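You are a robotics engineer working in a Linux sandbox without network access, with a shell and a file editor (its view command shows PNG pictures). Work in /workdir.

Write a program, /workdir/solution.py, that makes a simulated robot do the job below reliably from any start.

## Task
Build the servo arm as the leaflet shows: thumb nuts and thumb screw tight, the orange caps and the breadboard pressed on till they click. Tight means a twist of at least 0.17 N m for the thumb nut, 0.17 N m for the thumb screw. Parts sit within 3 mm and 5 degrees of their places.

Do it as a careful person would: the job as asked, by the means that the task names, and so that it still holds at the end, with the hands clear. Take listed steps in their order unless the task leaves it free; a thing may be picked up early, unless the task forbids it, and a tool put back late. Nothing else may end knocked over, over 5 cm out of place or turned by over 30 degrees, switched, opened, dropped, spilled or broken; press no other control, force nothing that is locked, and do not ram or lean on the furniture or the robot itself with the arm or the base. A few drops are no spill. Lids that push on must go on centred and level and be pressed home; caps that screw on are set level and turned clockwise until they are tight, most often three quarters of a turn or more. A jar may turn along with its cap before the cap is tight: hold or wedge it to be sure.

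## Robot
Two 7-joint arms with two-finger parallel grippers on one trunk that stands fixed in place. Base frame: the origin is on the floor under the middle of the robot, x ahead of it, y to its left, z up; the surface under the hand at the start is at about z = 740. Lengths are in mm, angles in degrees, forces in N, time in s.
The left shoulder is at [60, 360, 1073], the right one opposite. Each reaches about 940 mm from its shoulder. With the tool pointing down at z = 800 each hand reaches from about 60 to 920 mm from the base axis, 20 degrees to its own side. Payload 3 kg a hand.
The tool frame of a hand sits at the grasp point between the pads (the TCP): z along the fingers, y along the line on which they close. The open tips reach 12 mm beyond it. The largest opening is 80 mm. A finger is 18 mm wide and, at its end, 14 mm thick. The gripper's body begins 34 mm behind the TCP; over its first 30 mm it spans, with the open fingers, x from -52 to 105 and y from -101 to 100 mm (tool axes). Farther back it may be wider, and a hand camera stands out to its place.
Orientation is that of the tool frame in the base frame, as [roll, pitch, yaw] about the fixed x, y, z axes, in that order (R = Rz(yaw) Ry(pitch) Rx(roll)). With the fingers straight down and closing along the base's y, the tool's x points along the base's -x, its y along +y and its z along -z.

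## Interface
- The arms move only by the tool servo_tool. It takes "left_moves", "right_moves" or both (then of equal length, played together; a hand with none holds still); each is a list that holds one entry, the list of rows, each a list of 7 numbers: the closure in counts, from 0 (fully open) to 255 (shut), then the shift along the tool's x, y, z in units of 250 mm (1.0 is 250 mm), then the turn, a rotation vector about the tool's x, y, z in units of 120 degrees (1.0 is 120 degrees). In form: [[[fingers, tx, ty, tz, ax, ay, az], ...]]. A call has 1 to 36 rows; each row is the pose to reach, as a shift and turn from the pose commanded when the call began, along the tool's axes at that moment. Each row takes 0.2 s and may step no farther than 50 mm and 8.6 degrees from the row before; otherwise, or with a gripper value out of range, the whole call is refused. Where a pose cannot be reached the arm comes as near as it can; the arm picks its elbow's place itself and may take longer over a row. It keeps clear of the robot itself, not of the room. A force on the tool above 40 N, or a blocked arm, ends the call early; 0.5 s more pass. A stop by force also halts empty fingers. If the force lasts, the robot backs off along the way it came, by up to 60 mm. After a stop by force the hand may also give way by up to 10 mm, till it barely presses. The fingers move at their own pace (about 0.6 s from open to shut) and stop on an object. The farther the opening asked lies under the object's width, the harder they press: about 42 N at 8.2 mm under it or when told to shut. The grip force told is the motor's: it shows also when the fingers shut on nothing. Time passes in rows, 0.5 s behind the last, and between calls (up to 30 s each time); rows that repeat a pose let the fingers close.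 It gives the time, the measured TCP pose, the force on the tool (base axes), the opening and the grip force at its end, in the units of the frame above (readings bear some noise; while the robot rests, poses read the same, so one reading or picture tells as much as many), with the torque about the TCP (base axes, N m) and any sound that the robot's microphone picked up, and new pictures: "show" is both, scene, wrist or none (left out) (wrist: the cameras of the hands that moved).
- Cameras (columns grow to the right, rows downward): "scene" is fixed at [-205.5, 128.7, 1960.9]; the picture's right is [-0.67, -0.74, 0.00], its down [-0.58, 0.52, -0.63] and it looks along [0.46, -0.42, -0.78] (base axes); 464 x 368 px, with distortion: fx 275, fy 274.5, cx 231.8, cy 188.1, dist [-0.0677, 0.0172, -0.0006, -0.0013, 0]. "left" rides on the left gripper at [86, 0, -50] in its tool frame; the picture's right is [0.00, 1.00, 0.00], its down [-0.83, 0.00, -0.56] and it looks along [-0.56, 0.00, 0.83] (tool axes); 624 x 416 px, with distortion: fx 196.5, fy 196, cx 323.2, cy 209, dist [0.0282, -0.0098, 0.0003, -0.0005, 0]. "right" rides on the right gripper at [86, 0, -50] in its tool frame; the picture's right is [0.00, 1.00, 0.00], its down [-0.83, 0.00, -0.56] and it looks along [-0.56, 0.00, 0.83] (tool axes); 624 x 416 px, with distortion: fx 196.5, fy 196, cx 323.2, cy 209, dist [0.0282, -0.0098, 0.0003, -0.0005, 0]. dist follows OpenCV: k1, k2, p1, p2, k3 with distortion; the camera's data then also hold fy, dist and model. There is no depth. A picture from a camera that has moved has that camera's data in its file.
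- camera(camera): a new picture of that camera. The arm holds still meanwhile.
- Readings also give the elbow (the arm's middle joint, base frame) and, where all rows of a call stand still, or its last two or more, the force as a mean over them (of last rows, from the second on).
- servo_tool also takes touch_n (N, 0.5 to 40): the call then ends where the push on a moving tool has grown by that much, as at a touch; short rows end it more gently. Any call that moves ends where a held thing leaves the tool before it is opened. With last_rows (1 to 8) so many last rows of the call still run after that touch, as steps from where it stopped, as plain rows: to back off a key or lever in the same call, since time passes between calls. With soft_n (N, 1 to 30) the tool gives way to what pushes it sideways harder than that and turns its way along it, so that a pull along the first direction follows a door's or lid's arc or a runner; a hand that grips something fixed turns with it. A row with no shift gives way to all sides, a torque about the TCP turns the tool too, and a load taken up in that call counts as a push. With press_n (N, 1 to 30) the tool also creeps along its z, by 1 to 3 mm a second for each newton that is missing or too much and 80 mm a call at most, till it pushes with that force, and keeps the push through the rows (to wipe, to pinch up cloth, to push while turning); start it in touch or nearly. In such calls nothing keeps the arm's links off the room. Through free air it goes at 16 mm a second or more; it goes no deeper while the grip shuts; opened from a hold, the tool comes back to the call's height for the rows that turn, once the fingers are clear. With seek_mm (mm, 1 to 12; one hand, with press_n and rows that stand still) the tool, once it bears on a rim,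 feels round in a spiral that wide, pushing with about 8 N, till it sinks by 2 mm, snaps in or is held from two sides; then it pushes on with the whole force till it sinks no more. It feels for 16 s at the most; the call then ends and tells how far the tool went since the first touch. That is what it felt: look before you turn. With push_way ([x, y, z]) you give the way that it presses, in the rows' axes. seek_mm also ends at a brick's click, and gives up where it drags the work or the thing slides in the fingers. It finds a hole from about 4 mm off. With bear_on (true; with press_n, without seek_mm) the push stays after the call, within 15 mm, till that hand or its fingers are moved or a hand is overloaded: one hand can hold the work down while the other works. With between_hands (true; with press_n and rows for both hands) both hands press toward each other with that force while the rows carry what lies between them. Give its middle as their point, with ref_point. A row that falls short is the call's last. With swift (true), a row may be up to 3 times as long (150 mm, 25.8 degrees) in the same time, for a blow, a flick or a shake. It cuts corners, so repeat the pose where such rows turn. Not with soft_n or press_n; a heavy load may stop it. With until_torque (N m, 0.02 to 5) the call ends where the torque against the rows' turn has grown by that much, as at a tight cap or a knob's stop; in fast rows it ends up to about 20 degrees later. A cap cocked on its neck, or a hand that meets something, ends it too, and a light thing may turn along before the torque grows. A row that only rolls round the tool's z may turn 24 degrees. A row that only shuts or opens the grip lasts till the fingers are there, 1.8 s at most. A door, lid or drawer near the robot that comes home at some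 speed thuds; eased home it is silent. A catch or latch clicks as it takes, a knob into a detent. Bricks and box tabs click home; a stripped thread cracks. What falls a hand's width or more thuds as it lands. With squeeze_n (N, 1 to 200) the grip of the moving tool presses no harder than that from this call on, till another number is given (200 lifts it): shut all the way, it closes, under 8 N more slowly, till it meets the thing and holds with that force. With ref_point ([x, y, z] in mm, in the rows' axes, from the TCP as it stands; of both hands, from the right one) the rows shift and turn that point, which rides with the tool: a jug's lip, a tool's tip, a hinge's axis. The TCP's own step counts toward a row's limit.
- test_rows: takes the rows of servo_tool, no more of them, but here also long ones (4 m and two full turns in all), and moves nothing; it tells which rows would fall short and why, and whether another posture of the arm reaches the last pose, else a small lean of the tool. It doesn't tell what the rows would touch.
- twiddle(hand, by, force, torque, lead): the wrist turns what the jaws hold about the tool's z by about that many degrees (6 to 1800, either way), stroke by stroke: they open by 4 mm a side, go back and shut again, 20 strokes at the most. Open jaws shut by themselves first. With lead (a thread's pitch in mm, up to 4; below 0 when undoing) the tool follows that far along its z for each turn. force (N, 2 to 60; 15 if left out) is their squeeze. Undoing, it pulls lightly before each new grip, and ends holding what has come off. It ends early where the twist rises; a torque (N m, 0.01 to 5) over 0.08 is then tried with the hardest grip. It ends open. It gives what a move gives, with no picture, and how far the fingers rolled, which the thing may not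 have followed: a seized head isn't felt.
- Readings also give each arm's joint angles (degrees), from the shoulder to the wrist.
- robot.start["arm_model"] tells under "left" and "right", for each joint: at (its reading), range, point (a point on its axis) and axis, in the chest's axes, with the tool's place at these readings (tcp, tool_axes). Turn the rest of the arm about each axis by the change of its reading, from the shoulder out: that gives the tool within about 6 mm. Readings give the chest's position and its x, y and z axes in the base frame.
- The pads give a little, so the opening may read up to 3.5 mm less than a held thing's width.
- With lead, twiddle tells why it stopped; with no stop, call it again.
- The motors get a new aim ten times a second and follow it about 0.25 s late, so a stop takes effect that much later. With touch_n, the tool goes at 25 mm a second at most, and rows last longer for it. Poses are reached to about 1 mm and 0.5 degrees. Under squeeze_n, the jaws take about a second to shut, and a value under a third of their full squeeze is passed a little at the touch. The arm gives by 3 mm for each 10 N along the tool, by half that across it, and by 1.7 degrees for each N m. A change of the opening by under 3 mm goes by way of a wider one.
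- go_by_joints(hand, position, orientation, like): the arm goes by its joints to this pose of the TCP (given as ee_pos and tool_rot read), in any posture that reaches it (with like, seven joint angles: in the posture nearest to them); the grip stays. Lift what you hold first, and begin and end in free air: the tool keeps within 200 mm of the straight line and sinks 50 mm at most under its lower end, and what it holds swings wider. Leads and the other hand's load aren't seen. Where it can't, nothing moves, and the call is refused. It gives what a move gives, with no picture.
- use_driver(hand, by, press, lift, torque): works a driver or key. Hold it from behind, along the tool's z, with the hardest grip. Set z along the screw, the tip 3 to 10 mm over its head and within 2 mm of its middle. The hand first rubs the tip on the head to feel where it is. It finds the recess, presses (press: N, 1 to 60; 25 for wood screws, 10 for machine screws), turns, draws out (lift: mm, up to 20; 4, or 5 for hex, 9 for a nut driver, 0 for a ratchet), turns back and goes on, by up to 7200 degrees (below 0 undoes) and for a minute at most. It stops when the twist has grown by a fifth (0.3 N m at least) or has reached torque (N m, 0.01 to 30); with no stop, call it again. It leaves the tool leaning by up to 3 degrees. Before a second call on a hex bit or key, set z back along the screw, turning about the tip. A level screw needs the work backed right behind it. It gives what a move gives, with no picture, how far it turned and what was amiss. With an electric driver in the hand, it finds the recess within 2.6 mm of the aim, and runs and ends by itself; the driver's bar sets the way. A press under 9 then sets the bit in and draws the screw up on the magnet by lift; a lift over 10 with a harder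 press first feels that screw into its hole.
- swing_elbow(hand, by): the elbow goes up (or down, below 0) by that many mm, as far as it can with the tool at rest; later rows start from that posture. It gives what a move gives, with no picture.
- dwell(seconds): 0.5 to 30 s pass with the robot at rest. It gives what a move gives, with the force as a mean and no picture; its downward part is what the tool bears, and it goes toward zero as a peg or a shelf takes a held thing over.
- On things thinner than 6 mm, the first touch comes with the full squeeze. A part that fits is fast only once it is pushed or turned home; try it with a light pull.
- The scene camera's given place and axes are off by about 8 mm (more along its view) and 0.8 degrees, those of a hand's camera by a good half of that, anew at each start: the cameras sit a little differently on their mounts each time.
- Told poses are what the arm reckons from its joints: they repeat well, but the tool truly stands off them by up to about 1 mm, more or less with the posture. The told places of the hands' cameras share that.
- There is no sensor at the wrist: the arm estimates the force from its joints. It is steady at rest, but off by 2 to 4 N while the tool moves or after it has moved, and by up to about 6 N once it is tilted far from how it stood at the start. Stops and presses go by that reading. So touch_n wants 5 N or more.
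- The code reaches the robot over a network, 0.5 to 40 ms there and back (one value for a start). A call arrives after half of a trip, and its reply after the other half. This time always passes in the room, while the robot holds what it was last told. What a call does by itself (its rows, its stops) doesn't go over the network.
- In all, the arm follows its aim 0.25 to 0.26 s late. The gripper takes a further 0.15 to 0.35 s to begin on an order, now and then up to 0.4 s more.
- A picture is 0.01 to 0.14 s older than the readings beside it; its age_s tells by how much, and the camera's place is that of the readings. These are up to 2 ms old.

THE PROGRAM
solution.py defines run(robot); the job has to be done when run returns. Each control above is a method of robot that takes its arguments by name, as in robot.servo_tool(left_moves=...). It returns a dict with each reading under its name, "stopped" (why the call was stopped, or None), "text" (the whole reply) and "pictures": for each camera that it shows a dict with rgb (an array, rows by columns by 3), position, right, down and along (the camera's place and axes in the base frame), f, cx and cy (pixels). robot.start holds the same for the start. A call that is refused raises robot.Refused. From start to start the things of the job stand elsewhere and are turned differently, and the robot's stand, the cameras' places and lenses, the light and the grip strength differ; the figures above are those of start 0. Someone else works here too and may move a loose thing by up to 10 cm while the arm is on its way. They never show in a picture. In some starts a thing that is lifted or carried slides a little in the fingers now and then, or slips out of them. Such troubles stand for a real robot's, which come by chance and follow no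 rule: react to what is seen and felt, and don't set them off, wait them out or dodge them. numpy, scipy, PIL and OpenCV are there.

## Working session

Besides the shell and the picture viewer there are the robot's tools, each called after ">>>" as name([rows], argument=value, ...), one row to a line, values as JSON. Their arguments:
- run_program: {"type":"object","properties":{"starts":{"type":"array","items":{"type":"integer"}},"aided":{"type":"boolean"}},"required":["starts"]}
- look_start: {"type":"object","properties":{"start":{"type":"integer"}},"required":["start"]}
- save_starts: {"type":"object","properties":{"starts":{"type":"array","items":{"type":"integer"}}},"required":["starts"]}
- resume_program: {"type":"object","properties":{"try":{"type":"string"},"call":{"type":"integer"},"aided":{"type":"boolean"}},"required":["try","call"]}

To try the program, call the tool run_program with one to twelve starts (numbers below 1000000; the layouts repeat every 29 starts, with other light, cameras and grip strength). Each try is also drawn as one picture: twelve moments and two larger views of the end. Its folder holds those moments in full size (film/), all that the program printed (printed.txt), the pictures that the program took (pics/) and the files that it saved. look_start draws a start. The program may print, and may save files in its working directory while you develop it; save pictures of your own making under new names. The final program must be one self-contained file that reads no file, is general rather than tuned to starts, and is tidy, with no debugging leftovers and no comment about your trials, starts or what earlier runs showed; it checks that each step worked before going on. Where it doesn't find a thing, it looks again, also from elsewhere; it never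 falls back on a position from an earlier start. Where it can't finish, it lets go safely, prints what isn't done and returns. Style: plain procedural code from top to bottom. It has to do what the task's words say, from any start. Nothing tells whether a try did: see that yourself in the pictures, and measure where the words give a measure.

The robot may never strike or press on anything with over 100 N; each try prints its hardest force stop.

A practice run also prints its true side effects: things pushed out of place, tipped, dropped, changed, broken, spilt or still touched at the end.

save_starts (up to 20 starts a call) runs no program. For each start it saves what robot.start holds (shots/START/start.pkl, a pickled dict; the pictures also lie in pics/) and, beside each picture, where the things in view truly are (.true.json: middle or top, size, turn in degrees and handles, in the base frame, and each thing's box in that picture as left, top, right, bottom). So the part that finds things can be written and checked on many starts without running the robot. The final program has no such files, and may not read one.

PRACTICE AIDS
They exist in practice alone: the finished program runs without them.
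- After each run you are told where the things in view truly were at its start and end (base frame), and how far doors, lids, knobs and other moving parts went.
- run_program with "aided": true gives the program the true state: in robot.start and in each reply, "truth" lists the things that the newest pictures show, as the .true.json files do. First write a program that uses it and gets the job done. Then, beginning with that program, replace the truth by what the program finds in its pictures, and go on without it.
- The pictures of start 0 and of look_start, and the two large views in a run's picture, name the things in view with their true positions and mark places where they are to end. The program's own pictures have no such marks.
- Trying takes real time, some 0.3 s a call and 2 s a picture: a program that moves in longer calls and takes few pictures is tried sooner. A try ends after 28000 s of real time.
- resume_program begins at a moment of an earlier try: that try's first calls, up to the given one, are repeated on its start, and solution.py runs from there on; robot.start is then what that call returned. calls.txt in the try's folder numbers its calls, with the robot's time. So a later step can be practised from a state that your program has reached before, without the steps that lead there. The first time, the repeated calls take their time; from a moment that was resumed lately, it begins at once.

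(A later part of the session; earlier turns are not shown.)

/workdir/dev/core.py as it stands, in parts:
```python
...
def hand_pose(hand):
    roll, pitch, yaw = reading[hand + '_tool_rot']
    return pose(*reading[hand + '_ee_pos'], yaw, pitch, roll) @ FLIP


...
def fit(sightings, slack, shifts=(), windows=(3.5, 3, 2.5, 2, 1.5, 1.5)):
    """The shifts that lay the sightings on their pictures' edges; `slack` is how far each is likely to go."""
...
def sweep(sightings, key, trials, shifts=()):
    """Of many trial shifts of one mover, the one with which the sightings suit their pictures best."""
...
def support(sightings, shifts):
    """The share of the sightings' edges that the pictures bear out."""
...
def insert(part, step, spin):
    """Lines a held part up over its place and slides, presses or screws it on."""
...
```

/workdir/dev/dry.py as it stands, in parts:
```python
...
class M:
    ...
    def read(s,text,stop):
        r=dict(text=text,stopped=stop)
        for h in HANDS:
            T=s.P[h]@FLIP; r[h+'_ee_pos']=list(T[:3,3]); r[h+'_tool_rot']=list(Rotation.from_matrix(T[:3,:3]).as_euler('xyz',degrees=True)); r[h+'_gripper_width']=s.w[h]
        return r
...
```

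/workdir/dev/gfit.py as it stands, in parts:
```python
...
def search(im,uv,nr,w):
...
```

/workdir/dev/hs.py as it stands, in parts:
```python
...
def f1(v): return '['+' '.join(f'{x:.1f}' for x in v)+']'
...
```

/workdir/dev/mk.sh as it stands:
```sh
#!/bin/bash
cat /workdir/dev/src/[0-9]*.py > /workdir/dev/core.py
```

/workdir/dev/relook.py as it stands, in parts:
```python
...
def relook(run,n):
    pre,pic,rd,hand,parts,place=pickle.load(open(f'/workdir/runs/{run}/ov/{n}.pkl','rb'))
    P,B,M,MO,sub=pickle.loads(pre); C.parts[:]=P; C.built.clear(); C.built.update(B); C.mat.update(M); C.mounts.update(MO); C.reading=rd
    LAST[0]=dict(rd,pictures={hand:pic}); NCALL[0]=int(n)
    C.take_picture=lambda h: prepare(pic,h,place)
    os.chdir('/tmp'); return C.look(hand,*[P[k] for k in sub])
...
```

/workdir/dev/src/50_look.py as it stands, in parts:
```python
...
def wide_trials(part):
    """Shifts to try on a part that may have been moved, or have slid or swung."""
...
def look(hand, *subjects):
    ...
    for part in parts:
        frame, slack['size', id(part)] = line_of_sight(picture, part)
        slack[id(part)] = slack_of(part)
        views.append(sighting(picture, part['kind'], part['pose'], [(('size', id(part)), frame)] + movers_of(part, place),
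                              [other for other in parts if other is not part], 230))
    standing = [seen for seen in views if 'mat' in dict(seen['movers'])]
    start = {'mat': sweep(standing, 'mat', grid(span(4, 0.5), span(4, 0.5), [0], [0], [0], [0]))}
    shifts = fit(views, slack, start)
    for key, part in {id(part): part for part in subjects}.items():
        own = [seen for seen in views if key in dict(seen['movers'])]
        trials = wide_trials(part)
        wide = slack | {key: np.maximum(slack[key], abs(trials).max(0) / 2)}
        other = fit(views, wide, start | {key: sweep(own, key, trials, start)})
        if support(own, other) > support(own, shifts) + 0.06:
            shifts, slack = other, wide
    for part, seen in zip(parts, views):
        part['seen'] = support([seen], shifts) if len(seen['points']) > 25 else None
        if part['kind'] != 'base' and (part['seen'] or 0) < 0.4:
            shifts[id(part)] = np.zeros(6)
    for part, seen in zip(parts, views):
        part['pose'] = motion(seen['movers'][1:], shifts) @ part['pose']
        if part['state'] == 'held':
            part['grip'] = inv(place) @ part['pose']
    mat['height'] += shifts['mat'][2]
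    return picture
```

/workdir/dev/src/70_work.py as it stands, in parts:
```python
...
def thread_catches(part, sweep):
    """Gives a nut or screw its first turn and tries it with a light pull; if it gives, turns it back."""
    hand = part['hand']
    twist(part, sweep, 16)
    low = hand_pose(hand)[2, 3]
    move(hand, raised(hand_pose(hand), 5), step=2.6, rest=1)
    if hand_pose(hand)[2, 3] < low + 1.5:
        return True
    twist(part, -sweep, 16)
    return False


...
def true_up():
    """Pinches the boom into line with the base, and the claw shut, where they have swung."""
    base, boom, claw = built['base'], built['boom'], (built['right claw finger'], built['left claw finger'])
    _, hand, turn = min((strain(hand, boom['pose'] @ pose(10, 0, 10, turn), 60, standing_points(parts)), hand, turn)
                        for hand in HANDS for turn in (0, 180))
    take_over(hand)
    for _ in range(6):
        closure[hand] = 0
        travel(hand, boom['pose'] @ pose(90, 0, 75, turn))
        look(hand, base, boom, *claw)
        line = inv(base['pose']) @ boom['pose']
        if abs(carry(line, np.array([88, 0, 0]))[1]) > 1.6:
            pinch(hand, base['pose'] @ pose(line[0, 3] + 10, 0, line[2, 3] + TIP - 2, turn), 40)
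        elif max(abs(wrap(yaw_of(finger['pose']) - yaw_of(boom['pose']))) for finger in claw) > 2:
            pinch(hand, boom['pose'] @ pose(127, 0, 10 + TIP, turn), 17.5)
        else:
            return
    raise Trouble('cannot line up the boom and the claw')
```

```bash
cd /workdir && cat dev/relook.py dev/ov.py; awk '/^=== boom/{p=1} p' runs/029_start15/log.txt | sed -n 8,62p | cut -c1-230
```

```text
"""re-run look offline on saved ov pickles"""
import sys; sys.path.insert(0,'/workdir/dev')
import hs; from hs import *
hs.LOG=sys.stdout
def relook(run,n):
    pre,pic,rd,hand,parts,place=pickle.load(open(f'/workdir/runs/{run}/ov/{n}.pkl','rb'))
    P,B,M,MO,sub=pickle.loads(pre); C.parts[:]=P; C.built.clear(); C.built.update(B); C.mat.update(M); C.mounts.update(MO); C.reading=rd
    LAST[0]=dict(rd,pictures={hand:pic}); NCALL[0]=int(n)
    C.take_picture=lambda h: prepare(pic,h,place)
    os.chdir('/tmp'); return C.look(hand,*[P[k] for k in sub])
if __name__=='__main__':
    for n in sys.argv[2:]: relook(sys.argv[1],n)
import sys,glob; sys.path.insert(0,'/workdir/dev')
from dv import *
def one(run,n,s=3,box=(190,130,450,330),dots=True):
    pre,pic,rd,hand,parts,place=pickle.load(open(f'/workdir/runs/{run}/ov/{n}.pkl','rb')); C.reading=rd; C.mounts=pickle.loads(pre)[3]
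    p=prepare(pic,hand,place); S=[sighting(p,q['kind'],q['pose'],[],[o for o in parts if o is not q],230) for q in parts] if dots else []
    im=overlay(p,S,{},s,box,1.15).copy(); cv2.putText(im,str(n),(5,20),0,.7,(255,255,0),2); return im
if __name__=='__main__':
    run=sys.argv[1]; a=sys.argv[2:]; dots='-n' not in a; wide='-w' in a; zoom='-z' in a; a=[x for x in a if x[0]!='-']
    kw=dict(s=2,box=(120,60,520,340)) if wide else dict(s=5,box=(245,185,400,315)) if zoom else {}
    I=[one(run,n,dots=dots,**kw) for n in a]; I+=[I[0]*0]*(len(I)%2)
    save('m.png',np.vstack([np.hstack(I[k:k+2]) for k in range(0,len(I),2)]))
  449 move      r n5 [619.9 -245.2 789.1] y60 e[0.2 -0.8 0.5] 0.4 F[1.3 0.7 2.3] Tz-0.05 w32.2/0.0 t726 1.2s {'touch_n': 10}
  450 move      r n2 [619.9 -245.2 786.1] y60 e[-0.4 -0.0 0.1] 0.3 F[1.3 0.7 1.1] Tz-0.09 w32.2/0.1 t727 0.7s 
  451 pick      r n4 [619.5 -245.2 786.2] y60 e[0.4 1.0 -0.1] 0.0 F[0.2 0.4 1.4] Tz-0.09 w23.8/33.2 t729 2.2s 
  452 move      r n6 [619.9 -244.2 890.3] y60 e[-0.1 -0.9 0.1] 0.0 F[0.2 1.3 0.1] Tz-0.12 w23.8/33.4 t730 1.8s 
  453 move      r n17 [770.1 -9.4 890.3] y-167 e[1.1 -0.7 0.3] 0.5 F[1.4 0.5 0.8] Tz-0.05 w23.8/32.6 t735 4.2s 
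  454 move      r n1 [770.1 -9.4 880.8] y-167 e[0.0 0.3 0.2] 0.2 F[0.9 1.1 1.1] Tz-0.02 w23.8/33.4 t735 1.0s 
  LOOK 455 dz0.14 mat749.2 SUB base 0.82 d[0.3 -0.4 0.1]; SUB boom 0.82 d[0.6 0.0 0.1]; clamp:82; mount:67; count:84; count:63; pan s:55; horn:86; HELD thumb screw 0.62 d[0.0 0.0 0.1] r[0.0 0.1 0.0]; thumb:82; T-base[-0.0 0.3 0.1]
  456 move      r n3 [770.1 -10.0 858.9] y-167 e[0.0 0.1 -0.9] 0.4 F[1.2 0.1 1.3] Tz-0.11 w23.8/33.1 t738 2.7s 
  LOOK 457 dz0.02 mat749.2 SUB base 0.78 d[0.0 0.1 -0.1]; SUB boom 0.83 d[0.1 -0.1 -0.1]; clamp:83; mount:82; count:82; count:73; pan s:86; horn:84; HELD thumb screw 0.62 d[-0.1 0.1 0.0] r[0.1 0.2 0.0]; thumb:87; glide:76; T-base[
  458 move      r n2 [770.1 -10.0 853.0] y-168 e[0.1 -0.3 -0.2] 0.3 F[0.8 0.8 1.5] Tz-0.12 w23.8/33.3 t740 2.2s 
  459 move      r n4 [770.2 -10.3 848.0] y-167 e[0.1 -0.2 0.6] 0.0 F[1.9 0.4 1.1] Tz-0.08 w23.8/32.8 t741 1.5s 
    ! 460 servo_tool stopped in row 4 (right hand): TOUCH
  460 move      r n4 [770.3 -10.5 837.7] y-167 e[-0.2 0.9 1.4] 0.0 F[1.3 1.3 1.2] Tz0.00 w23.8/33.1 t743 5.3s {'touch_n': 8}
  461 thread_ca r n16 [770.1 -9.6 838.6] y-47 e[1.4 -0.5 0.1] 0.2 F[2.5 -0.7 1.2] Tz-0.10 w23.8/33.4 t747 26.0s 
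  462 move      r n3 [771.5 -10.1 843.7] y-47 e[-1.4 0.7 -3.4] 0.4 F[1.9 1.3 -8.0] Tz-0.13 w23.8/32.6 t748 6.7s 
  463 thread_ca r n16 [770.1 -9.4 840.8] y-167 e[-0.0 -0.6 0.6] 0.3 F[1.3 -1.2 -5.7] Tz-0.12 w23.8/32.7 t752 23.9s 
  464 move      r n2 [770.1 -10.0 857.0] y-167 e[-0.1 0.1 2.6] 0.2 F[1.0 1.5 -10.6] Tz-0.13 w23.8/33.0 t753 5.0s 
  465 move      r n1 [770.1 -10.0 859.0] y-168 e[-0.4 -0.4 0.2] 0.7 F[0.3 0.1 -8.7] Tz-0.12 w23.8/32.7 t753 3.2s 
  LOOK 466 dz-0.03 mat749.2 SUB base 0.33 d[2.5 0.7 0.2]; SUB boom 0.15 d[2.5 0.9 0.2]; clamp:29; mount:8; count:16; count:22; pan s:18; horn:14; HELD thumb screw 0.47 d[0.0 0.2 -1.8] r[0.3 -0.0 0.0]; thumb:29; glide:5; T-base[-0.
  467 move      r n2 [770.7 -12.5 854.8] y-167 e[0.9 -0.7 0.7] 0.3 F[1.4 -0.8 -7.1] Tz-0.14 w23.7/33.6 t756 8.7s 
  468 insert    r n1 [771.0 -12.7 855.0] y-167 e[0.5 -0.1 0.7] 0.1 F[1.6 -2.9 -5.2] Tz-0.21 w23.7/32.9 t756 3.2s 
  469 insert    r n1 [771.0 -12.6 855.1] y-167 e[-0.8 -0.5 -0.4] 0.2 F[3.5 -3.2 -4.7] Tz-0.19 w23.7/32.8 t757 4.0s 
  470 insert    r n1 [770.6 -12.7 854.8] y-167 e[-0.4 -0.2 0.2] 0.4 F[2.8 -2.7 -6.2] Tz-0.14 w23.7/33.1 t758 2.8s 
  471 insert    r n1 [770.6 -12.6 854.9] y-167 e[0.4 0.1 0.3] 0.2 F[0.7 -4.6 -4.8] Tz-0.09 w23.7/33.4 t759 3.3s 
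  472 move      r n5 [771.0 -12.5 849.8] y-167 e[0.8 0.0 1.2] 0.7 F[1.3 -3.8 -3.3] Tz-0.13 w23.7/32.7 t760 6.6s 
    ! 473 servo_tool stopped in row 4 (right hand): TOUCH
  473 move      r n4 [771.8 -12.5 839.5] y-168 e[2.1 -2.4 7.3] 0.2 F[1.3 -1.6 -7.1] Tz-0.12 w23.6/32.9 t762 7.5s {'touch_n': 8}
  474 move      r n3 [773.9 -14.9 843.8] y-168 e[-0.1 -1.0 1.0] 0.2 F[1.2 -3.1 -3.9] Tz-0.16 w23.6/33.3 t763 5.0s 
  475 move      r n3 [773.8 -15.9 839.5] y-168 e[0.9 -1.5 2.6] 0.1 F[-0.4 -4.0 -0.8] Tz-0.10 w23.6/33.2 t764 7.0s {'touch_n': 8}
  476 thread_ca r n16 [774.7 -17.4 841.6] y-48 e[0.7 -0.4 0.1] 0.3 F[1.8 -8.0 -0.9] Tz0.01 w23.6/32.9 t768 29.3s 
  477 move      r n3 [775.4 -17.8 846.7] y-48 e[-1.1 1.1 -3.1] 0.2 F[2.5 -4.7 -5.3] Tz-0.13 w23.6/33.3 t769 6.7s 
  478 thread_ca r n16 [774.3 -16.7 844.1] y-168 e[-0.6 0.8 -0.1] 0.6 F[1.2 -2.0 -5.4] Tz-0.10 w23.2/33.5 t772 30.4s 
    ! 479 servo_tool stopped in row 2 (right hand): the held thing left the tool; the commanded pose is now the measured one
  DROPPED thumb screw 479 hand at [774.7 -14.9 864.0] rows 2 to [773.7 -15.9 858.8] t 773.9
  SEARCH thumb screw 479 missing ['thumb screw']
=== presearch call 479 t 774 real 1634
  480 move      r n4 [774.7 -14.9 939.2] y-168 e[0.5 0.1 0.4] 0.1 F[0.9 1.6 1.2] Tz-0.19 w0.0/23.2 t775 1.7s 
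  481 move      r n20 [603.0 -347.0 939.3] y38 e[-0.4 -0.5 0.1] 0.3 F[0.6 1.4 0.1] Tz-0.11 w0.0/24.4 t780 5.3s 
  482 move      r n5 [560.0 -430.0 939.2] y0 e[0.1 0.1 0.6] 0.1 F[0.7 0.8 0.4] Tz-0.15 w0.0/23.9 t782 1.3s 
  483 move      l n6 [670.0 250.0 879.2] y-0 e[0.1 0.7 0.5] 0.3 F[-0.5 3.6 0.8] Tz-0.24 w80.0/0.1 t784 2.3s 
  485 move      l n4 [790.0 230.0 879.2] y0 e[0.2 1.1 0.4] 0.2 F[-1.1 2.7 -0.2] Tz-0.30 w80.0/0.1 t787 1.1s 
  487 move      l n12 [760.0 110.0 879.2] y-90 e[-0.4 -0.3 0.4] 0.2 F[0.7 3.3 -1.2] Tz-0.19 w80.0/0.1 t790 2.8s 
  489 move      l n4 [660.0 180.0 879.2] y-90 e[0.4 1.1 0.4] 0.5 F[0.4 1.2 -1.6] Tz-0.33 w80.0/0.2 t793 1.4s 
  491 move      l n12 [660.0 40.0 879.2] y0 e[0.4 -0.5 0.1] 0.3 F[0.6 2.8 -2.5] Tz-0.10 w80.0/0.0 t796 3.0s 
  493 move      l n4 [740.0 -10.0 879.2] y-30 e[-0.8 -0.5 -0.1] 0.6 F[-0.9 2.1 -0.6] Tz-0.20 w80.0/0.0 t799 1.0s 
  495 move      l n4 [739.6 -10.0 939.2] y-30 e[-0.1 -0.1 -0.1] 0.1 F[0.1 2.8 -3.6] Tz-0.30 w80.0/0.1 t801 1.0s 
  496 move      l n11 [560.0 430.0 939.2] y0 e[-1.5 -0.2 -0.7] 0.2 F[0.3 3.0 -2.5] Tz-0.09 w80.0/0.1 t803 2.5s 
  497 move      r n6 [670.0 -250.0 879.2] y0 e[0.0 0.5 -0.8] 0.1 F[0.0 0.5 0.9] Tz-0.04 w80.0/0.0 t805 1.3s 
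  499 move      r n4 [790.0 -230.0 879.2] y-0 e[0.4 -0.1 0.9] 0.2 F[1.3 0.6 0.4] Tz-0.14 w80.0/0.0 t807 1.1s 
  501 move      r n12 [760.0 -110.0 879.2] y90 e[-0.1 0.6 -0.4] 0.3 F[0.9 0.7 1.5] Tz-0.11 w80.0/0.0 t811 2.3s 
  503 move      r n4 [660.0 -180.0 879.2] y90 e[0.3 0.3 -0.1] 0.1 F[1.5 -0.2 0.1] Tz-0.05 w80.0/0.1 t814 2.0s 
  505 move      r n12 [660.0 -40.0 879.2] y0 e[0.5 -1.0 0.3] 0.1 F[2.2 0.8 0.1] Tz-0.09 w80.0/0.1 t818 2.5s 
  507 move      r n4 [740.0 10.0 879.2] y30 e[0.5 0.0 -1.0] 0.3 F[0.9 0.6 0.2] Tz-0.19 w80.0/0.1 t821 1.4s 
  509 move      r n4 [740.6 10.2 939.2] y30 e[-0.4 0.1 0.6] 0.0 F[1.0 1.2 0.1] Tz-0.15 w80.0/0.0 t824 2.1s 
  510 move      r n11 [560.0 -430.0 939.2] y0 e[-0.1 0.3 1.4] 0.2 F[1.2 1.7 0.0] Tz-0.07 w80.0/0.1 t826 2.4s 
```

```bash
cd /workdir && cat > dev/pull.py <<'E'
import sys,glob,re
for f in sorted(sum((glob.glob(f'/workdir/runs/{a}*/log.txt') for a in sys.argv[1:]),[])):
    L=[l for l in open(f).read().split('\n') if not l.startswith('    !')]; o=[]
    for i,l in enumerate(L):
        if 'thread_ca' in l and i+1<len(L) and ' n3 ' in L[i+1] and 'move' in L[i+1]:
            m=re.search(r'e\[(.*?)\].*F\[(.*?)\]',L[i+1]); m0=re.search(r'F\[(.*?)\]',l)
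            o.append(f"{5+float(m[1].split()[2]):.1f}/{float(m[2].split()[2])-float(m0[1].split()[2]):.0f}")
    print(f.split('/')[-2],' '.join(o))
E
python3 dev/pull.py 02; awk '/^=== cover/{p=1} p' runs/029_start23/log.txt | grep -v '^  [0-9]* move      l\|REL' | sed -n 24,50p | cut -c1-330; grep -A3 'FOUND.*cap' runs/029_start23/log.txt | head -2 | cut -c1-1500
```

```text
020_start0 
021_start0 
022_start0 
023_start1 0.0/-6 0.0/-9 0.5/-8
023_start2 0.1/-9 0.0/-9 0.2/-10
023_start3 
023_start4 0.0/-7 0.0/-8 0.1/-9
024_start0 2.0/-6 2.2/-6 2.2/-7 3.2/-6
025_start3 1.6/-4 0.4/-12 0.1/-7 0.1/-8
025_start5 
025_start6 
025_start8 
026_start10 0.0/-10 0.1/-11 0.1/-12
026_start11 0.0/-10 0.1/-10 0.1/-6
026_start13 0.1/-10 0.0/-8 0.1/-6
026_start14 
026_start15 0.1/-10
026_start16 0.0/-9 0.0/-10 0.1/-9
026_start18 0.0/-11 0.0/-9 0.1/-8
026_start9 0.0/-8 0.1/-10 0.1/-8
027_start14 0.0/-10
028_start15 0.1/-9
029_start11 0.0/-9 0.1/-8 1.4/-9
029_start13 0.0/-10 0.0/-9 0.2/-10
029_start14 0.0/-10 0.1/-7 0.2/-12
029_start15 0.0/-11 0.1/-8 1.6/-9 1.9/-4
029_start19 0.0/-9 0.0/-10 1.2/-10
029_start20 0.0/-10 0.1/-6 1.1/-10
029_start21 0.0/-9 0.4/-8 0.1/-12
029_start23 0.0/-9 0.2/-8 0.7/-11
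  LOOK 623 dz-0.28 mat749.8 SUB base 0.71 d[0.3 -0.1 0.2]; clamp:86; mount:35; right:77; left :73; cover:61; claw :53; thumb:60; glide:85; SUB cap 0.82 d[0.2 0.5 0.3]; SUB boom 0.71 d[0.2 0.2 0.3]; T-base[0.1 0.1 0.4]0; T-boom[0.2 0.9 0.6]1 1.9s
=== cap call 623 t 1000 real 1913
  624 move      r n5 [620.5 -299.9 872.4] y15 e[-0.4 -0.3 -0.4] 0.3 F[-1.4 -1.2 3.1] Tz-0.17 w79.7/0.0 t1002 2.0s 
  625 move      r n3 [620.5 -299.9 818.1] y15 e[-0.2 0.5 -0.2] 0.2 F[-2.0 -1.5 1.4] Tz0.01 w79.7/0.1 t1003 1.2s 
  LOOK 626 dz-0.03 mat749.8 SUB cap 0.88 d[-0.4 -0.1 -0.0] 1.7s
  627 move      r n5 [620.0 -300.1 796.1] y15 e[0.5 0.6 0.3] 0.4 F[-2.3 -0.6 1.8] Tz0.17 w21.6/0.1 t1005 1.1s 
  628 move      r n6 [620.0 -300.1 771.1] y15 e[0.3 -0.3 -0.1] 0.3 F[-2.2 0.4 1.6] Tz0.30 w21.6/0.0 t1007 1.5s {'touch_n': 10}
  629 move      r n2 [620.0 -300.1 768.1] y15 e[-0.2 0.3 -0.2] 0.4 F[-1.2 -0.4 1.7] Tz-0.06 w21.6/0.0 t1008 0.8s 
  630 pick      r n4 [619.8 -299.8 767.9] y15 e[0.0 -0.2 0.1] 0.0 F[-1.4 -0.3 1.2] Tz0.00 w13.0/24.0 t1009 1.9s 
  631 move      r n7 [619.8 -300.0 890.0] y15 e[0.3 0.1 -0.1] 0.0 F[0.1 -0.6 0.0] Tz-0.05 w13.0/23.6 t1011 3.2s 
    ! 632 servo_tool heard: thud | stopped in row 8 (right hand): the held thing left the tool; the commanded pose is now the measured one
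  DROPPED cap 632 hand at [779.1 -133.5 888.9] rows 8 to [780.1 -132.8 890.0] t 1013.9
  SEARCH cap 632 missing ['cap']
=== presearch call 632 t 1014 real 1930
  633 move      r n3 [779.1 -133.5 939.8] y15 e[0.6 -0.3 0.1] 0.0 F[-1.1 -1.2 1.8] Tz0.00 w0.0/18.5 t1015 1.1s 
  634 move      r n9 [560.0 -430.0 939.8] y-0 e[-0.2 0.2 0.9] 0.1 F[0.3 0.2 0.6] Tz0.10 w0.0/18.9 t1017 1.7s 
  649 move      r n6 [670.0 -250.0 879.8] y-0 e[0.3 0.2 1.2] 0.3 F[-1.6 -0.2 3.3] Tz0.02 w79.9/0.1 t1039 1.2s 
  651 move      r n4 [790.0 -230.0 879.8] y-0 e[-0.2 -0.2 0.3] 0.4 F[-1.9 -0.3 -0.2] Tz0.02 w79.9/0.0 t1041 1.1s 
  653 move      r n12 [760.0 -110.0 879.8] y90 e[0.8 0.2 -0.3] 0.1 F[-2.2 -1.9 0.1] Tz-0.01 w79.9/0.1 t1044 2.4s 
  655 move      r n4 [660.0 -180.0 879.8] y90 e[0.2 0.3 -0.4] 0.2 F[1.8 0.2 1.5] Tz0.23 w79.9/0.1 t1046 1.3s 
  657 move      r n12 [660.0 -40.0 879.8] y0 e[-0.2 0.2 0.4] 0.2 F[-3.1 -2.5 1.2] Tz0.12 w79.9/0.0 t1050 2.0s 
  659 move      r n4 [740.0 10.0 879.8] y30 e[-0.2 0.2 -1.0] 0.5 F[-2.3 -1.4 -1.2] Tz-0.07 w79.9/0.1 t1052 1.0s 
  FOUND [('cap', '[719.1 -195.5 749.8]', 0, [])] missing []
  TRUTH ard arm base [769.0, -21.0, 778.0] y-91 t0 | ounterweight [770.0, 104.0, 788.0] y-104 t0 | pacer sleeve [769.0, -42.0, 770.0] y-107 t0 |  servo mount [770.0, 0.0, 784.0] y-91 t0 | pan servo [769.0, 0.0, 783.0] y-92 t0 |  servo clamp [769.0, 0.0, 791.0] y-91 t0 | glide post [767.0, -133.0, 784.0] y-120 t0 | servo horn [76
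FAILED Traceback (most recent call last):
  File "/workdir/dev/hs.py", line 101, in steps
    K[0]=k; C.carry_out(STEPS[k]); ckpt(STEPS[k]['kind'],k=k+1); rel()
  FOUND [('cap', '[719.1 -195.5 749.8]', 0, [])] missing []
  TRUTH ard arm base [769.0, -21.0, 778.0] y-91 t0 | ounterweight [770.0, 104.0, 788.0] y-104 t0 | pacer sleeve [769.0, -42.0, 770.0] y-107 t0 |  servo mount [770.0, 0.0, 784.0] y-91 t0 | pan servo [769.0, 0.0, 783.0] y-92 t0 |  servo clamp [769.0, 0.0, 791.0] y-91 t0 | glide post [767.0, -133.0, 784.0] y-120 t0 | servo horn [769.0, -10.0, 807.0] y-92 t0 | arm boom [769.0, -80.0, 826.0] y-91 t0 | claw servo [762.0, -110.0, 815.0] y-90 t0 |  claw finger [780.0, -167.0, 830.0] y-91 t0 |  claw finger [755.0, -166.0, 830.0] y-92 t0 | claw cover [768.0, -133.0, 831.0] y-92 t0 | thumb nut [770.0, 41.0, 801.0] y1 t0 | thumb screw [620.0, -245.0, 766.0] y-90 t0 | r breadboard [625.0, 261.0, 763.0] y-82 t0 | push cap [719.0, -196.0, 755.0] y-87 t0
```

View /workdir/runs/029_start23/film.png

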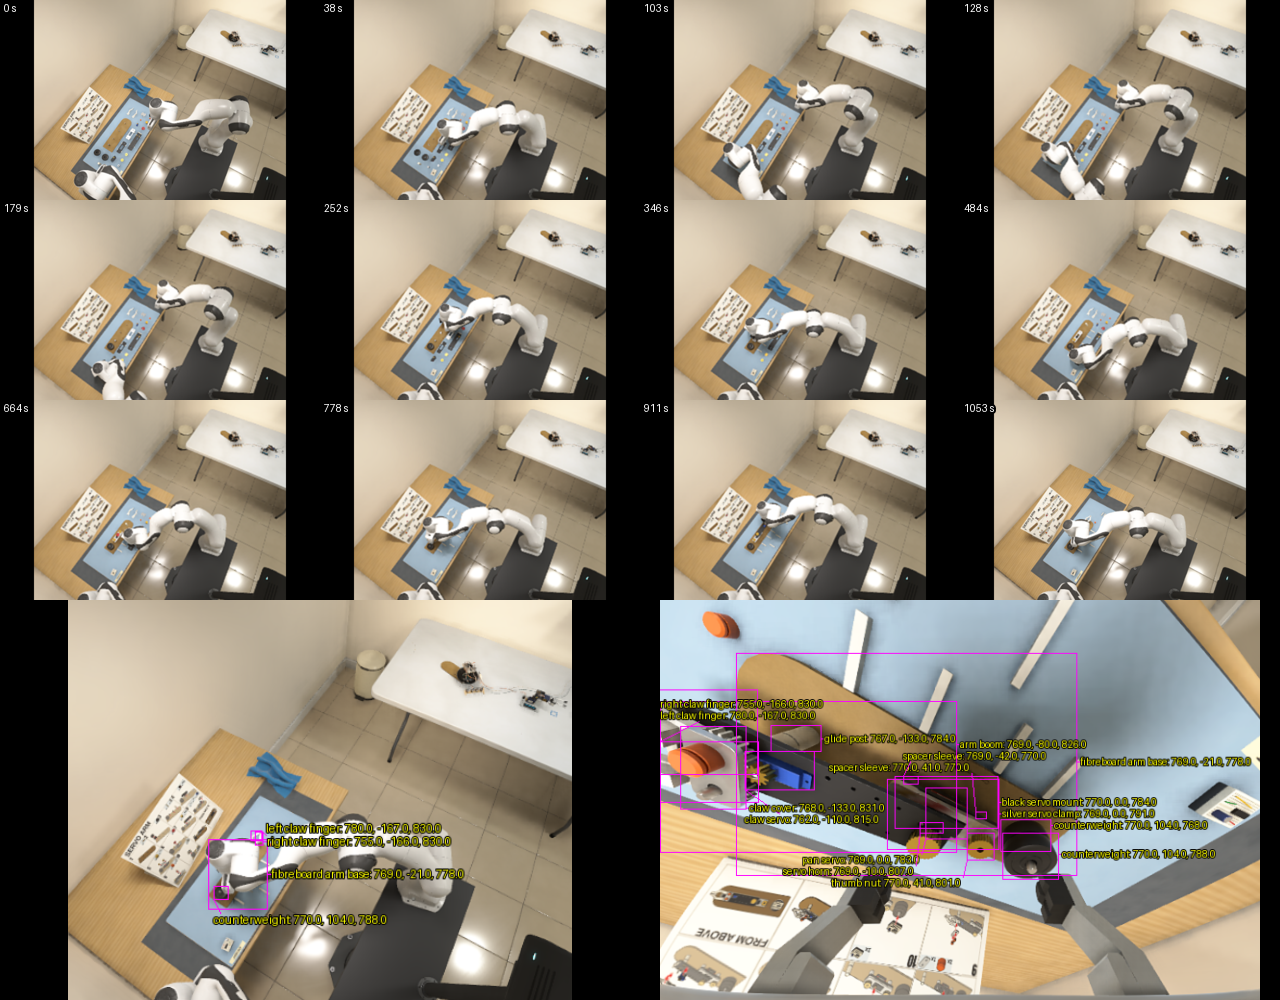

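```bash
cd /workdir && for f in runs/02[3-9]*/log.txt; do grep -B4 'DROPPED' $f | grep -v '^--' | awk -v f=$(echo $f | cut -d/ -f2) '/pick/{print f, "pick", $4,$5,$6,$7, $(NF-1)} /DROPPED/{print f, $0}' | cut -c1-170; grep FOUND $f | cut -c1-150; done; grep -l 'left the tool' runs/0*/log.txt | wc -l; grep -c 'left the tool' runs/02[3-9]*/log.txt | grep -v ':0'; ls runs | wc -l
```

```text
  FOUND [('mount', '[691.2 58.1 757.5]', 89, ['T-mount[0.2 1.1 1.0]0'])] missing []
  FOUND [('cap', '[619.6 -299.4 749.6]', 0, [])] missing ['claw servo', 'thumb screw']
  FOUND [('counterweight', '[748.4 192.5 748.3]', 0, ['T-count[-0.6 0.5 -0.2]0'])] missing []
  FOUND [('counterweight', '[734.5 213.7 749.2]', 0, ['T-count[-0.5 0.7 0.7]0'])] missing []
  FOUND [('thumb nut', '[618.0 90.0 749.7]', 0, ['T-thumb[-0.0 -0.0 0.7]0'])] missing []
  FOUND [('thumb nut', '[623.3 89.7 749.7]', 0, ['T-thumb[0.3 -0.3 0.7]0'])] missing []
  FOUND [('clamp', '[693.0 -80.8 756.5]', 87, ['T-clamp[0.0 0.2 -0.5]-0'])] missing []
    log('  FOUND',[(p['kind'],f1(p['pose'][:3,3]),round(yaw_of(p['pose'])),truth_err([p])) for p in C.parts if id(p) not in old],'missing',missing_kin
026_start11 pick n1 [765.5 266.1 793.1] t218
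026_start11 pick n1 [765.4 266.4 793.2] t218
026_start11 pick n1 [765.1 266.2 793.2] t219
026_start11 pick n4 [765.7 266.1 793.5] t221
026_start11   DROPPED glide post 138 hand at [765.5 265.4 865.5] rows 4 to [765.7 266.2 865.4] t 222.2
026_start11 pick n1 [621.7 146.5 766.7] t551
026_start11 pick n4 [621.7 147.0 767.1] t553
026_start11   DROPPED thumb nut 350 hand at [729.0 9.4 851.1] rows 8 to [768.6 -42.0 849.4] t 556.2
  FOUND [('glide post', '[767.5 266.8 749.3]', 0, ['T-glide[0.5 -0.2 0.8]0'])] missing []
  FOUND [('thumb nut', '[652.1 104.9 749.5]', 0, ['T-thumb[-116.9 62.9 -44.5]0'])] missing []
026_start13 pick n1 [620.1 -300.8 766.4] t1188
026_start13 pick n4 [620.5 -300.7 766.2] t1190
026_start13   DROPPED cap 752 hand at [619.6 -301.6 888.8] rows 7 to [620.6 -300.7 888.7] t 1192.2
  FOUND [('cap', '[620.5 -301.3 748.1]', 0, [])] missing []
  FOUND [('counterweight', '[827.2 281.5 749.8]', 0, ['T-count[0.2 0.5 1.3]0'])] missing []
026_start9 pick n1 [687.5 249.4 772.4] t184
026_start9 pick n1 [687.7 249.2 772.7] t185
026_start9 pick n4 [687.7 249.3 772.9] t187
026_start9   DROPPED sleeve 118 hand at [685.8 249.0 855.9] rows 5 to [687.7 249.3 855.4] t 188.7
026_start9 pick n4 [689.8 -80.0 773.7] t397
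026_start9   DROPPED clamp 262 hand at [689.9 -79.6 847.7] rows 4 to [689.8 -80.0 848.3] t 399.0
026_start9 pick n1 [622.3 145.9 766.6] t608
026_start9 pick n4 [621.9 146.2 766.1] t610
026_start9   DROPPED thumb nut 390 hand at [621.7 145.1 848.8] rows 5 to [621.9 146.3 848.7] t 611.7
026_start9 pick n1 [624.8 260.7 766.8] t1256
026_start9 pick n4 [624.5 261.2 766.1] t1257
026_start9   DROPPED breadboard 814 hand at [624.3 261.2 876.2] rows 6 to [624.8 261.2 875.9] t 1259.6
  FOUND [('sleeve', '[688.2 249.0 749.1]', 0, ['T-sleev[-0.8 0.0 0.1]0'])] missing []
  FOUND [('clamp', '[691.0 -81.3 757.7]', 88, ['T-clamp[-0.0 0.7 0.7]0'])] missing []
  FOUND [('thumb nut', '[623.1 144.6 749.6]', 0, ['T-thumb[-146.9 102.6 -44.4]0'])] missing []
  FOUND [('breadboard', '[622.8 270.7 749.6]', -70, [])] missing []
029_start15   DROPPED thumb screw 479 hand at [774.7 -14.9 864.0] rows 2 to [773.7 -15.9 858.8] t 773.9
  FOUND [] missing ['thumb screw']
029_start23 pick n4 [620.1 -28.5 766.3] t664
029_start23   DROPPED boom 403 hand at [670.8 -41.7 854.3] rows 6 to [768.6 -62.5 855.2] t 667.0
029_start23 pick n4 [619.8 -299.8 767.9] t1009
029_start23   DROPPED cap 632 hand at [779.1 -133.5 888.9] rows 8 to [780.1 -132.8 890.0] t 1013.9
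  FOUND [('boom', '[619.3 -42.1 757.5]', -90, ['T-boom[0.3 0.9 0.8]0'])] missing []
  FOUND [('cap', '[719.1 -195.5 749.8]', 0, [])] missing []
7
runs/023_start2/log.txt:1
runs/025_start8/log.txt:1
runs/026_start11/log.txt:1
runs/026_start13/log.txt:1
runs/026_start9/log.txt:4
runs/029_start15/log.txt:1
runs/029_start23/log.txt:2
54
```

```bash
cd /workdir && python3 - <<'E'
import re
p='dev/src/50_look.py'; s=open(p).read()
old=s[s.index("    for key, part in {id(part): part for part in subjects}.items():"):s.index("    for part, seen in zip(parts, views):\n        part['seen']")]
new='''    doubted = {id(part): wide_trials(part) for part in subjects}
    while doubted:
        better = []
        for key, trials in doubted.items():
            own = [seen for seen in views if key in dict(seen['movers'])]
            wide = slack | {key: np.maximum(slack[key], abs(trials).max(0) / 2)}
            guess = start | {key: sweep(own, key, trials, start)}
            other = fit(views, wide, guess)
            if support(own, other) > support(own, shifts) + 0.06:
                better.append((support(views, other), key, wide, guess, other))
        if not better:
            break
        _, key, slack, start, shifts = max(better, key=lambda option: option[0])
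        del doubted[key]
'''
s=s.replace(old,new); open(p,'w').write(s)
p='dev/src/70_work.py'; s=open(p).read()
s=s.replace("if hand_pose(hand)[2, 3] < low + 1.5:","if hand_pose(hand)[2, 3] < low + 3.4:"); open(p,'w').write(s)
E
bash dev/mk.sh; for a in "13 656" "14 612" "19 665" "20 638" "21 672"; do set -- $a; python3 dev/relook.py 029_start$1 $2 | sed -E 's/SUB //g; s/right claw finger/RF/g; s/left claw finger/LF/g' | cut -c1-330; done
```

```text
  LOOK 656 dz0.33 mat749.6 base 0.30 d[0.2 -0.1 -1.9]; boom 0.77 d[0.1 -2.5 -2.2]; RF 0.45 d[-0.2 -5.5 -1.5]; LF 0.33 d[0.6 -5.8 -2.2]; cover:46; claw :35; cap:57; cap:68; T-base[-0.5 -1.4 0.7]-2; T-boom[0.0 -0.6 0.9]-0; T-right[1.7 -0.4 0.8]0; T-left [-0.0 -0.6 0.7]-0 0.6s
  LOOK 612 dz0.24 mat750.2 base 0.33 d[0.7 -2.7 -0.1]; boom 0.34 d[0.6 -2.9 -0.1]; RF 0.41 d[0.6 -3.2 -0.1]; LF 0.27 d[0.6 -3.1 -0.1]; cover:49; claw :49; cap:26; cap:31; T-base[-3.0 -0.3 0.9]-1; T-boom[-0.6 -0.1 1.1]2; T-right[2.9 -0.1 0.9]1; T-left [1.5 1.1 0.9]1 0.5s
  LOOK 665 dz0.21 mat750.6 base 0.25 d[0.4 -0.3 -1.5]; boom 0.76 d[0.4 -2.1 -1.7]; RF 0.51 d[0.0 -4.4 -0.7]; LF 0.61 d[0.6 -3.5 0.2]; cover:60; claw :50; cap:72; cap:56; T-base[0.7 -0.9 1.1]-1; T-boom[0.4 -0.4 1.4]0; T-right[2.0 0.3 1.3]-0; T-left [0.9 0.7 1.2]1 0.6s
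  LOOK 638 dz0.36 mat749.7 base 0.40 d[0.6 -0.9 -1.9]; boom 0.84 d[0.6 -3.2 -2.2]; RF 0.42 d[0.1 -4.9 0.6]; LF 0.45 d[1.0 -5.7 -0.7]; cover:59; cap:53; cap:60; T-base[-0.8 0.0 0.4]-2; T-boom[0.8 0.4 0.6]-0; T-right[1.0 0.6 0.5]-0; T-left [0.7 0.3 0.5]-0 0.6s
  LOOK 672 dz0.48 mat749.9 base 0.40 d[0.7 -0.6 -1.9]; boom 0.73 d[0.6 -3.0 -2.3]; RF 0.29 d[0.1 -6.5 -2.3]; LF 0.35 d[1.1 -6.5 -2.3]; cover:48; claw :25; cap:34; cap:38; T-base[-0.9 -0.4 0.2]-2; T-boom[0.2 0.6 0.4]1; T-right[0.4 1.4 0.3]-2; T-left [0.6 0.5 0.3]-1 0.6s
```

```bash
cd /workdir && cat > /tmp/dbg.py <<'E'
import sys; sys.path.insert(0,'/workdir/dev')
from relook import *
_fit=C.fit
def fit(views,slack,start=(),**k):
    r=_fit(views,slack,start,**k); N={id(p):p['kind'] for p in C.parts}
    print('start',{N.get(k,k):f1(v) for k,v in dict(start).items()},'->',{N.get(k,k):f1(v[[0,1,5]]) for k,v in r.items() if N.get(k) in('base','boom') or k=='mat'},f'{support(views,r):.2f}',[(p['kind'][:4],len(s['points']),round(support([s],r),2)) for p,s in zip(C.parts,views) if len(s['points'])>25])
    return r
C.fit=fit
relook(sys.argv[1],sys.argv[2])
E
python3 /tmp/dbg.py 029_start13 656 | cut -c1-420; python3 dev/ov.py 029_start13 641 656 -w
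```

```text
start {'mat': '[-4.0 0.0 0.0 0.0 0.0 0.0]'} -> {'mat': '[-3.3 0.0 0.0]', 'base': '[-0.0 0.4 -0.0]', 'boom': '[-0.0 0.0 -0.3]'} 0.41 [('base', 239, np.float64(0.3)), ('boom', 106, np.float64(0.54)), ('righ', 149, np.float64(0.3)), ('left', 158, np.float64(0.33)), ('cove', 86, np.float64(0.56)), ('claw', 26, np.float64(0.39)), ('cap', 48, np.float64(0.62)), ('cap', 48, np.float64(0.58))]
start {'mat': '[-4.0 0.0 0.0 0.0 0.0 0.0]', 'base': '[0.0 3.0 0.0 0.0 0.0 -2.0]'} -> {'mat': '[-4.0 -0.0 0.0]', 'base': '[0.0 3.8 -1.9]', 'boom': '[-0.1 -0.0 -0.3]'} 0.56 [('base', 239, np.float64(0.3)), ('boom', 106, np.float64(0.77)), ('righ', 149, np.float64(0.66)), ('left', 158, np.float64(0.53)), ('cove', 86, np.float64(0.44)), ('claw', 26, np.float64(0.45)), ('cap', 48, np.float64(0.83)), ('cap', 48, np.float64
start {'mat': '[-4.0 0.0 0.0 0.0 0.0 0.0]', 'boom': '[0.0 0.0 0.0 0.0 0.0 -0.9]'} -> {'mat': '[-3.3 -0.1 -0.0]', 'base': '[0.0 0.3 0.2]', 'boom': '[-0.0 0.0 -1.3]'} 0.50 [('base', 239, np.float64(0.25)), ('boom', 106, np.float64(0.43)), ('righ', 149, np.float64(0.68)), ('left', 158, np.float64(0.6)), ('cove', 86, np.float64(0.45)), ('claw', 26, np.float64(0.42)), ('cap', 48, np.float64(0.74)), ('cap', 48, np.float64(
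start {'mat': '[-4.0 0.0 0.0 0.0 0.0 0.0]', 'right claw finger': '[0.0 0.0 0.0 0.0 0.0 -3.0]'} -> {'mat': '[-3.3 -0.0 -0.0]', 'base': '[0.0 0.3 -0.0]', 'boom': '[-0.0 0.0 -0.4]'} 0.47 [('base', 239, np.float64(0.28)), ('boom', 106, np.float64(0.43)), ('righ', 149, np.float64(0.65)), ('left', 158, np.float64(0.29)), ('cove', 86, np.float64(0.54)), ('claw', 26, np.float64(0.45)), ('cap', 48, np.float64(0.72)), ('cap', 
start {'mat': '[-4.0 0.0 0.0 0.0 0.0 0.0]', 'left claw finger': '[0.0 0.0 0.0 0.0 0.0 -3.0]'} -> {'mat': '[-3.4 0.0 0.0]', 'base': '[-0.0 0.3 0.0]', 'boom': '[-0.0 0.0 -0.4]'} 0.44 [('base', 239, np.float64(0.28)), ('boom', 106, np.float64(0.44)), ('righ', 149, np.float64(0.26)), ('left', 158, np.float64(0.53)), ('cove', 86, np.float64(0.55)), ('claw', 26, np.float64(0.45)), ('cap', 48, np.float64(0.7)), ('cap', 48, 
start {'mat': '[-4.0 0.0 0.0 0.0 0.0 0.0]', 'base': '[0.0 3.0 0.0 0.0 0.0 -2.0]', 'boom': '[0.0 0.0 0.0 0.0 0.0 -0.2]'} -> {'mat': '[-4.0 -0.0 0.0]', 'base': '[0.0 3.7 -1.7]', 'boom': '[-0.1 -0.0 -0.7]'} 0.56 [('base', 239, np.float64(0.29)), ('boom', 106, np.float64(0.72)), ('righ', 149, np.float64(0.67)), ('left', 158, np.float64(0.55)), ('cove', 86, np.float64(0.48)), ('claw', 26, np.float64(0.45)), ('cap', 48, np
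start {'mat': '[-4.0 0.0 0.0 0.0 0.0 0.0]', 'base': '[0.0 3.0 0.0 0.0 0.0 -2.0]', 'right claw finger': '[0.0 0.0 0.0 0.0 0.0 -0.8]'} -> {'mat': '[-4.0 -0.0 -0.0]', 'base': '[0.1 3.9 -1.9]', 'boom': '[-0.1 -0.0 -0.3]'} 0.57 [('base', 239, np.float64(0.32)), ('boom', 106, np.float64(0.77)), ('righ', 149, np.float64(0.66)), ('left', 158, np.float64(0.55)), ('cove', 86, np.float64(0.45)), ('claw', 26, np.float64(0.45)), 
start {'mat': '[-4.0 0.0 0.0 0.0 0.0 0.0]', 'base': '[0.0 3.0 0.0 0.0 0.0 -2.0]', 'left claw finger': '[0.0 0.0 0.0 0.0 0.0 0.0]'} -> {'mat': '[-4.0 -0.0 -0.0]', 'base': '[0.0 3.9 -1.9]', 'boom': '[-0.1 -0.0 -0.3]'} 0.57 [('base', 239, np.float64(0.32)), ('boom', 106, np.float64(0.77)), ('righ', 149, np.float64(0.66)), ('left', 158, np.float64(0.53)), ('cove', 86, np.float64(0.44)), ('claw', 26, np.float64(0.45)), ('
  LOOK 656 dz0.33 mat749.6 SUB base 0.30 d[0.2 -0.1 -1.9]; SUB boom 0.77 d[0.1 -2.5 -2.2]; SUB right claw finger 0.45 d[-0.2 -5.5 -1.5]; SUB left claw finger 0.33 d[0.6 -5.8 -2.2]; cover:46; claw :35; cap:57; cap:68; T-base[-0.5 -1.4 0.7]-2; T-boom[0.0 -0.6 0.9]-0; T-right[1.7 -0.4 0.8]0; T-left [-0.0 -0.6 0.7]-0 0.8s
```

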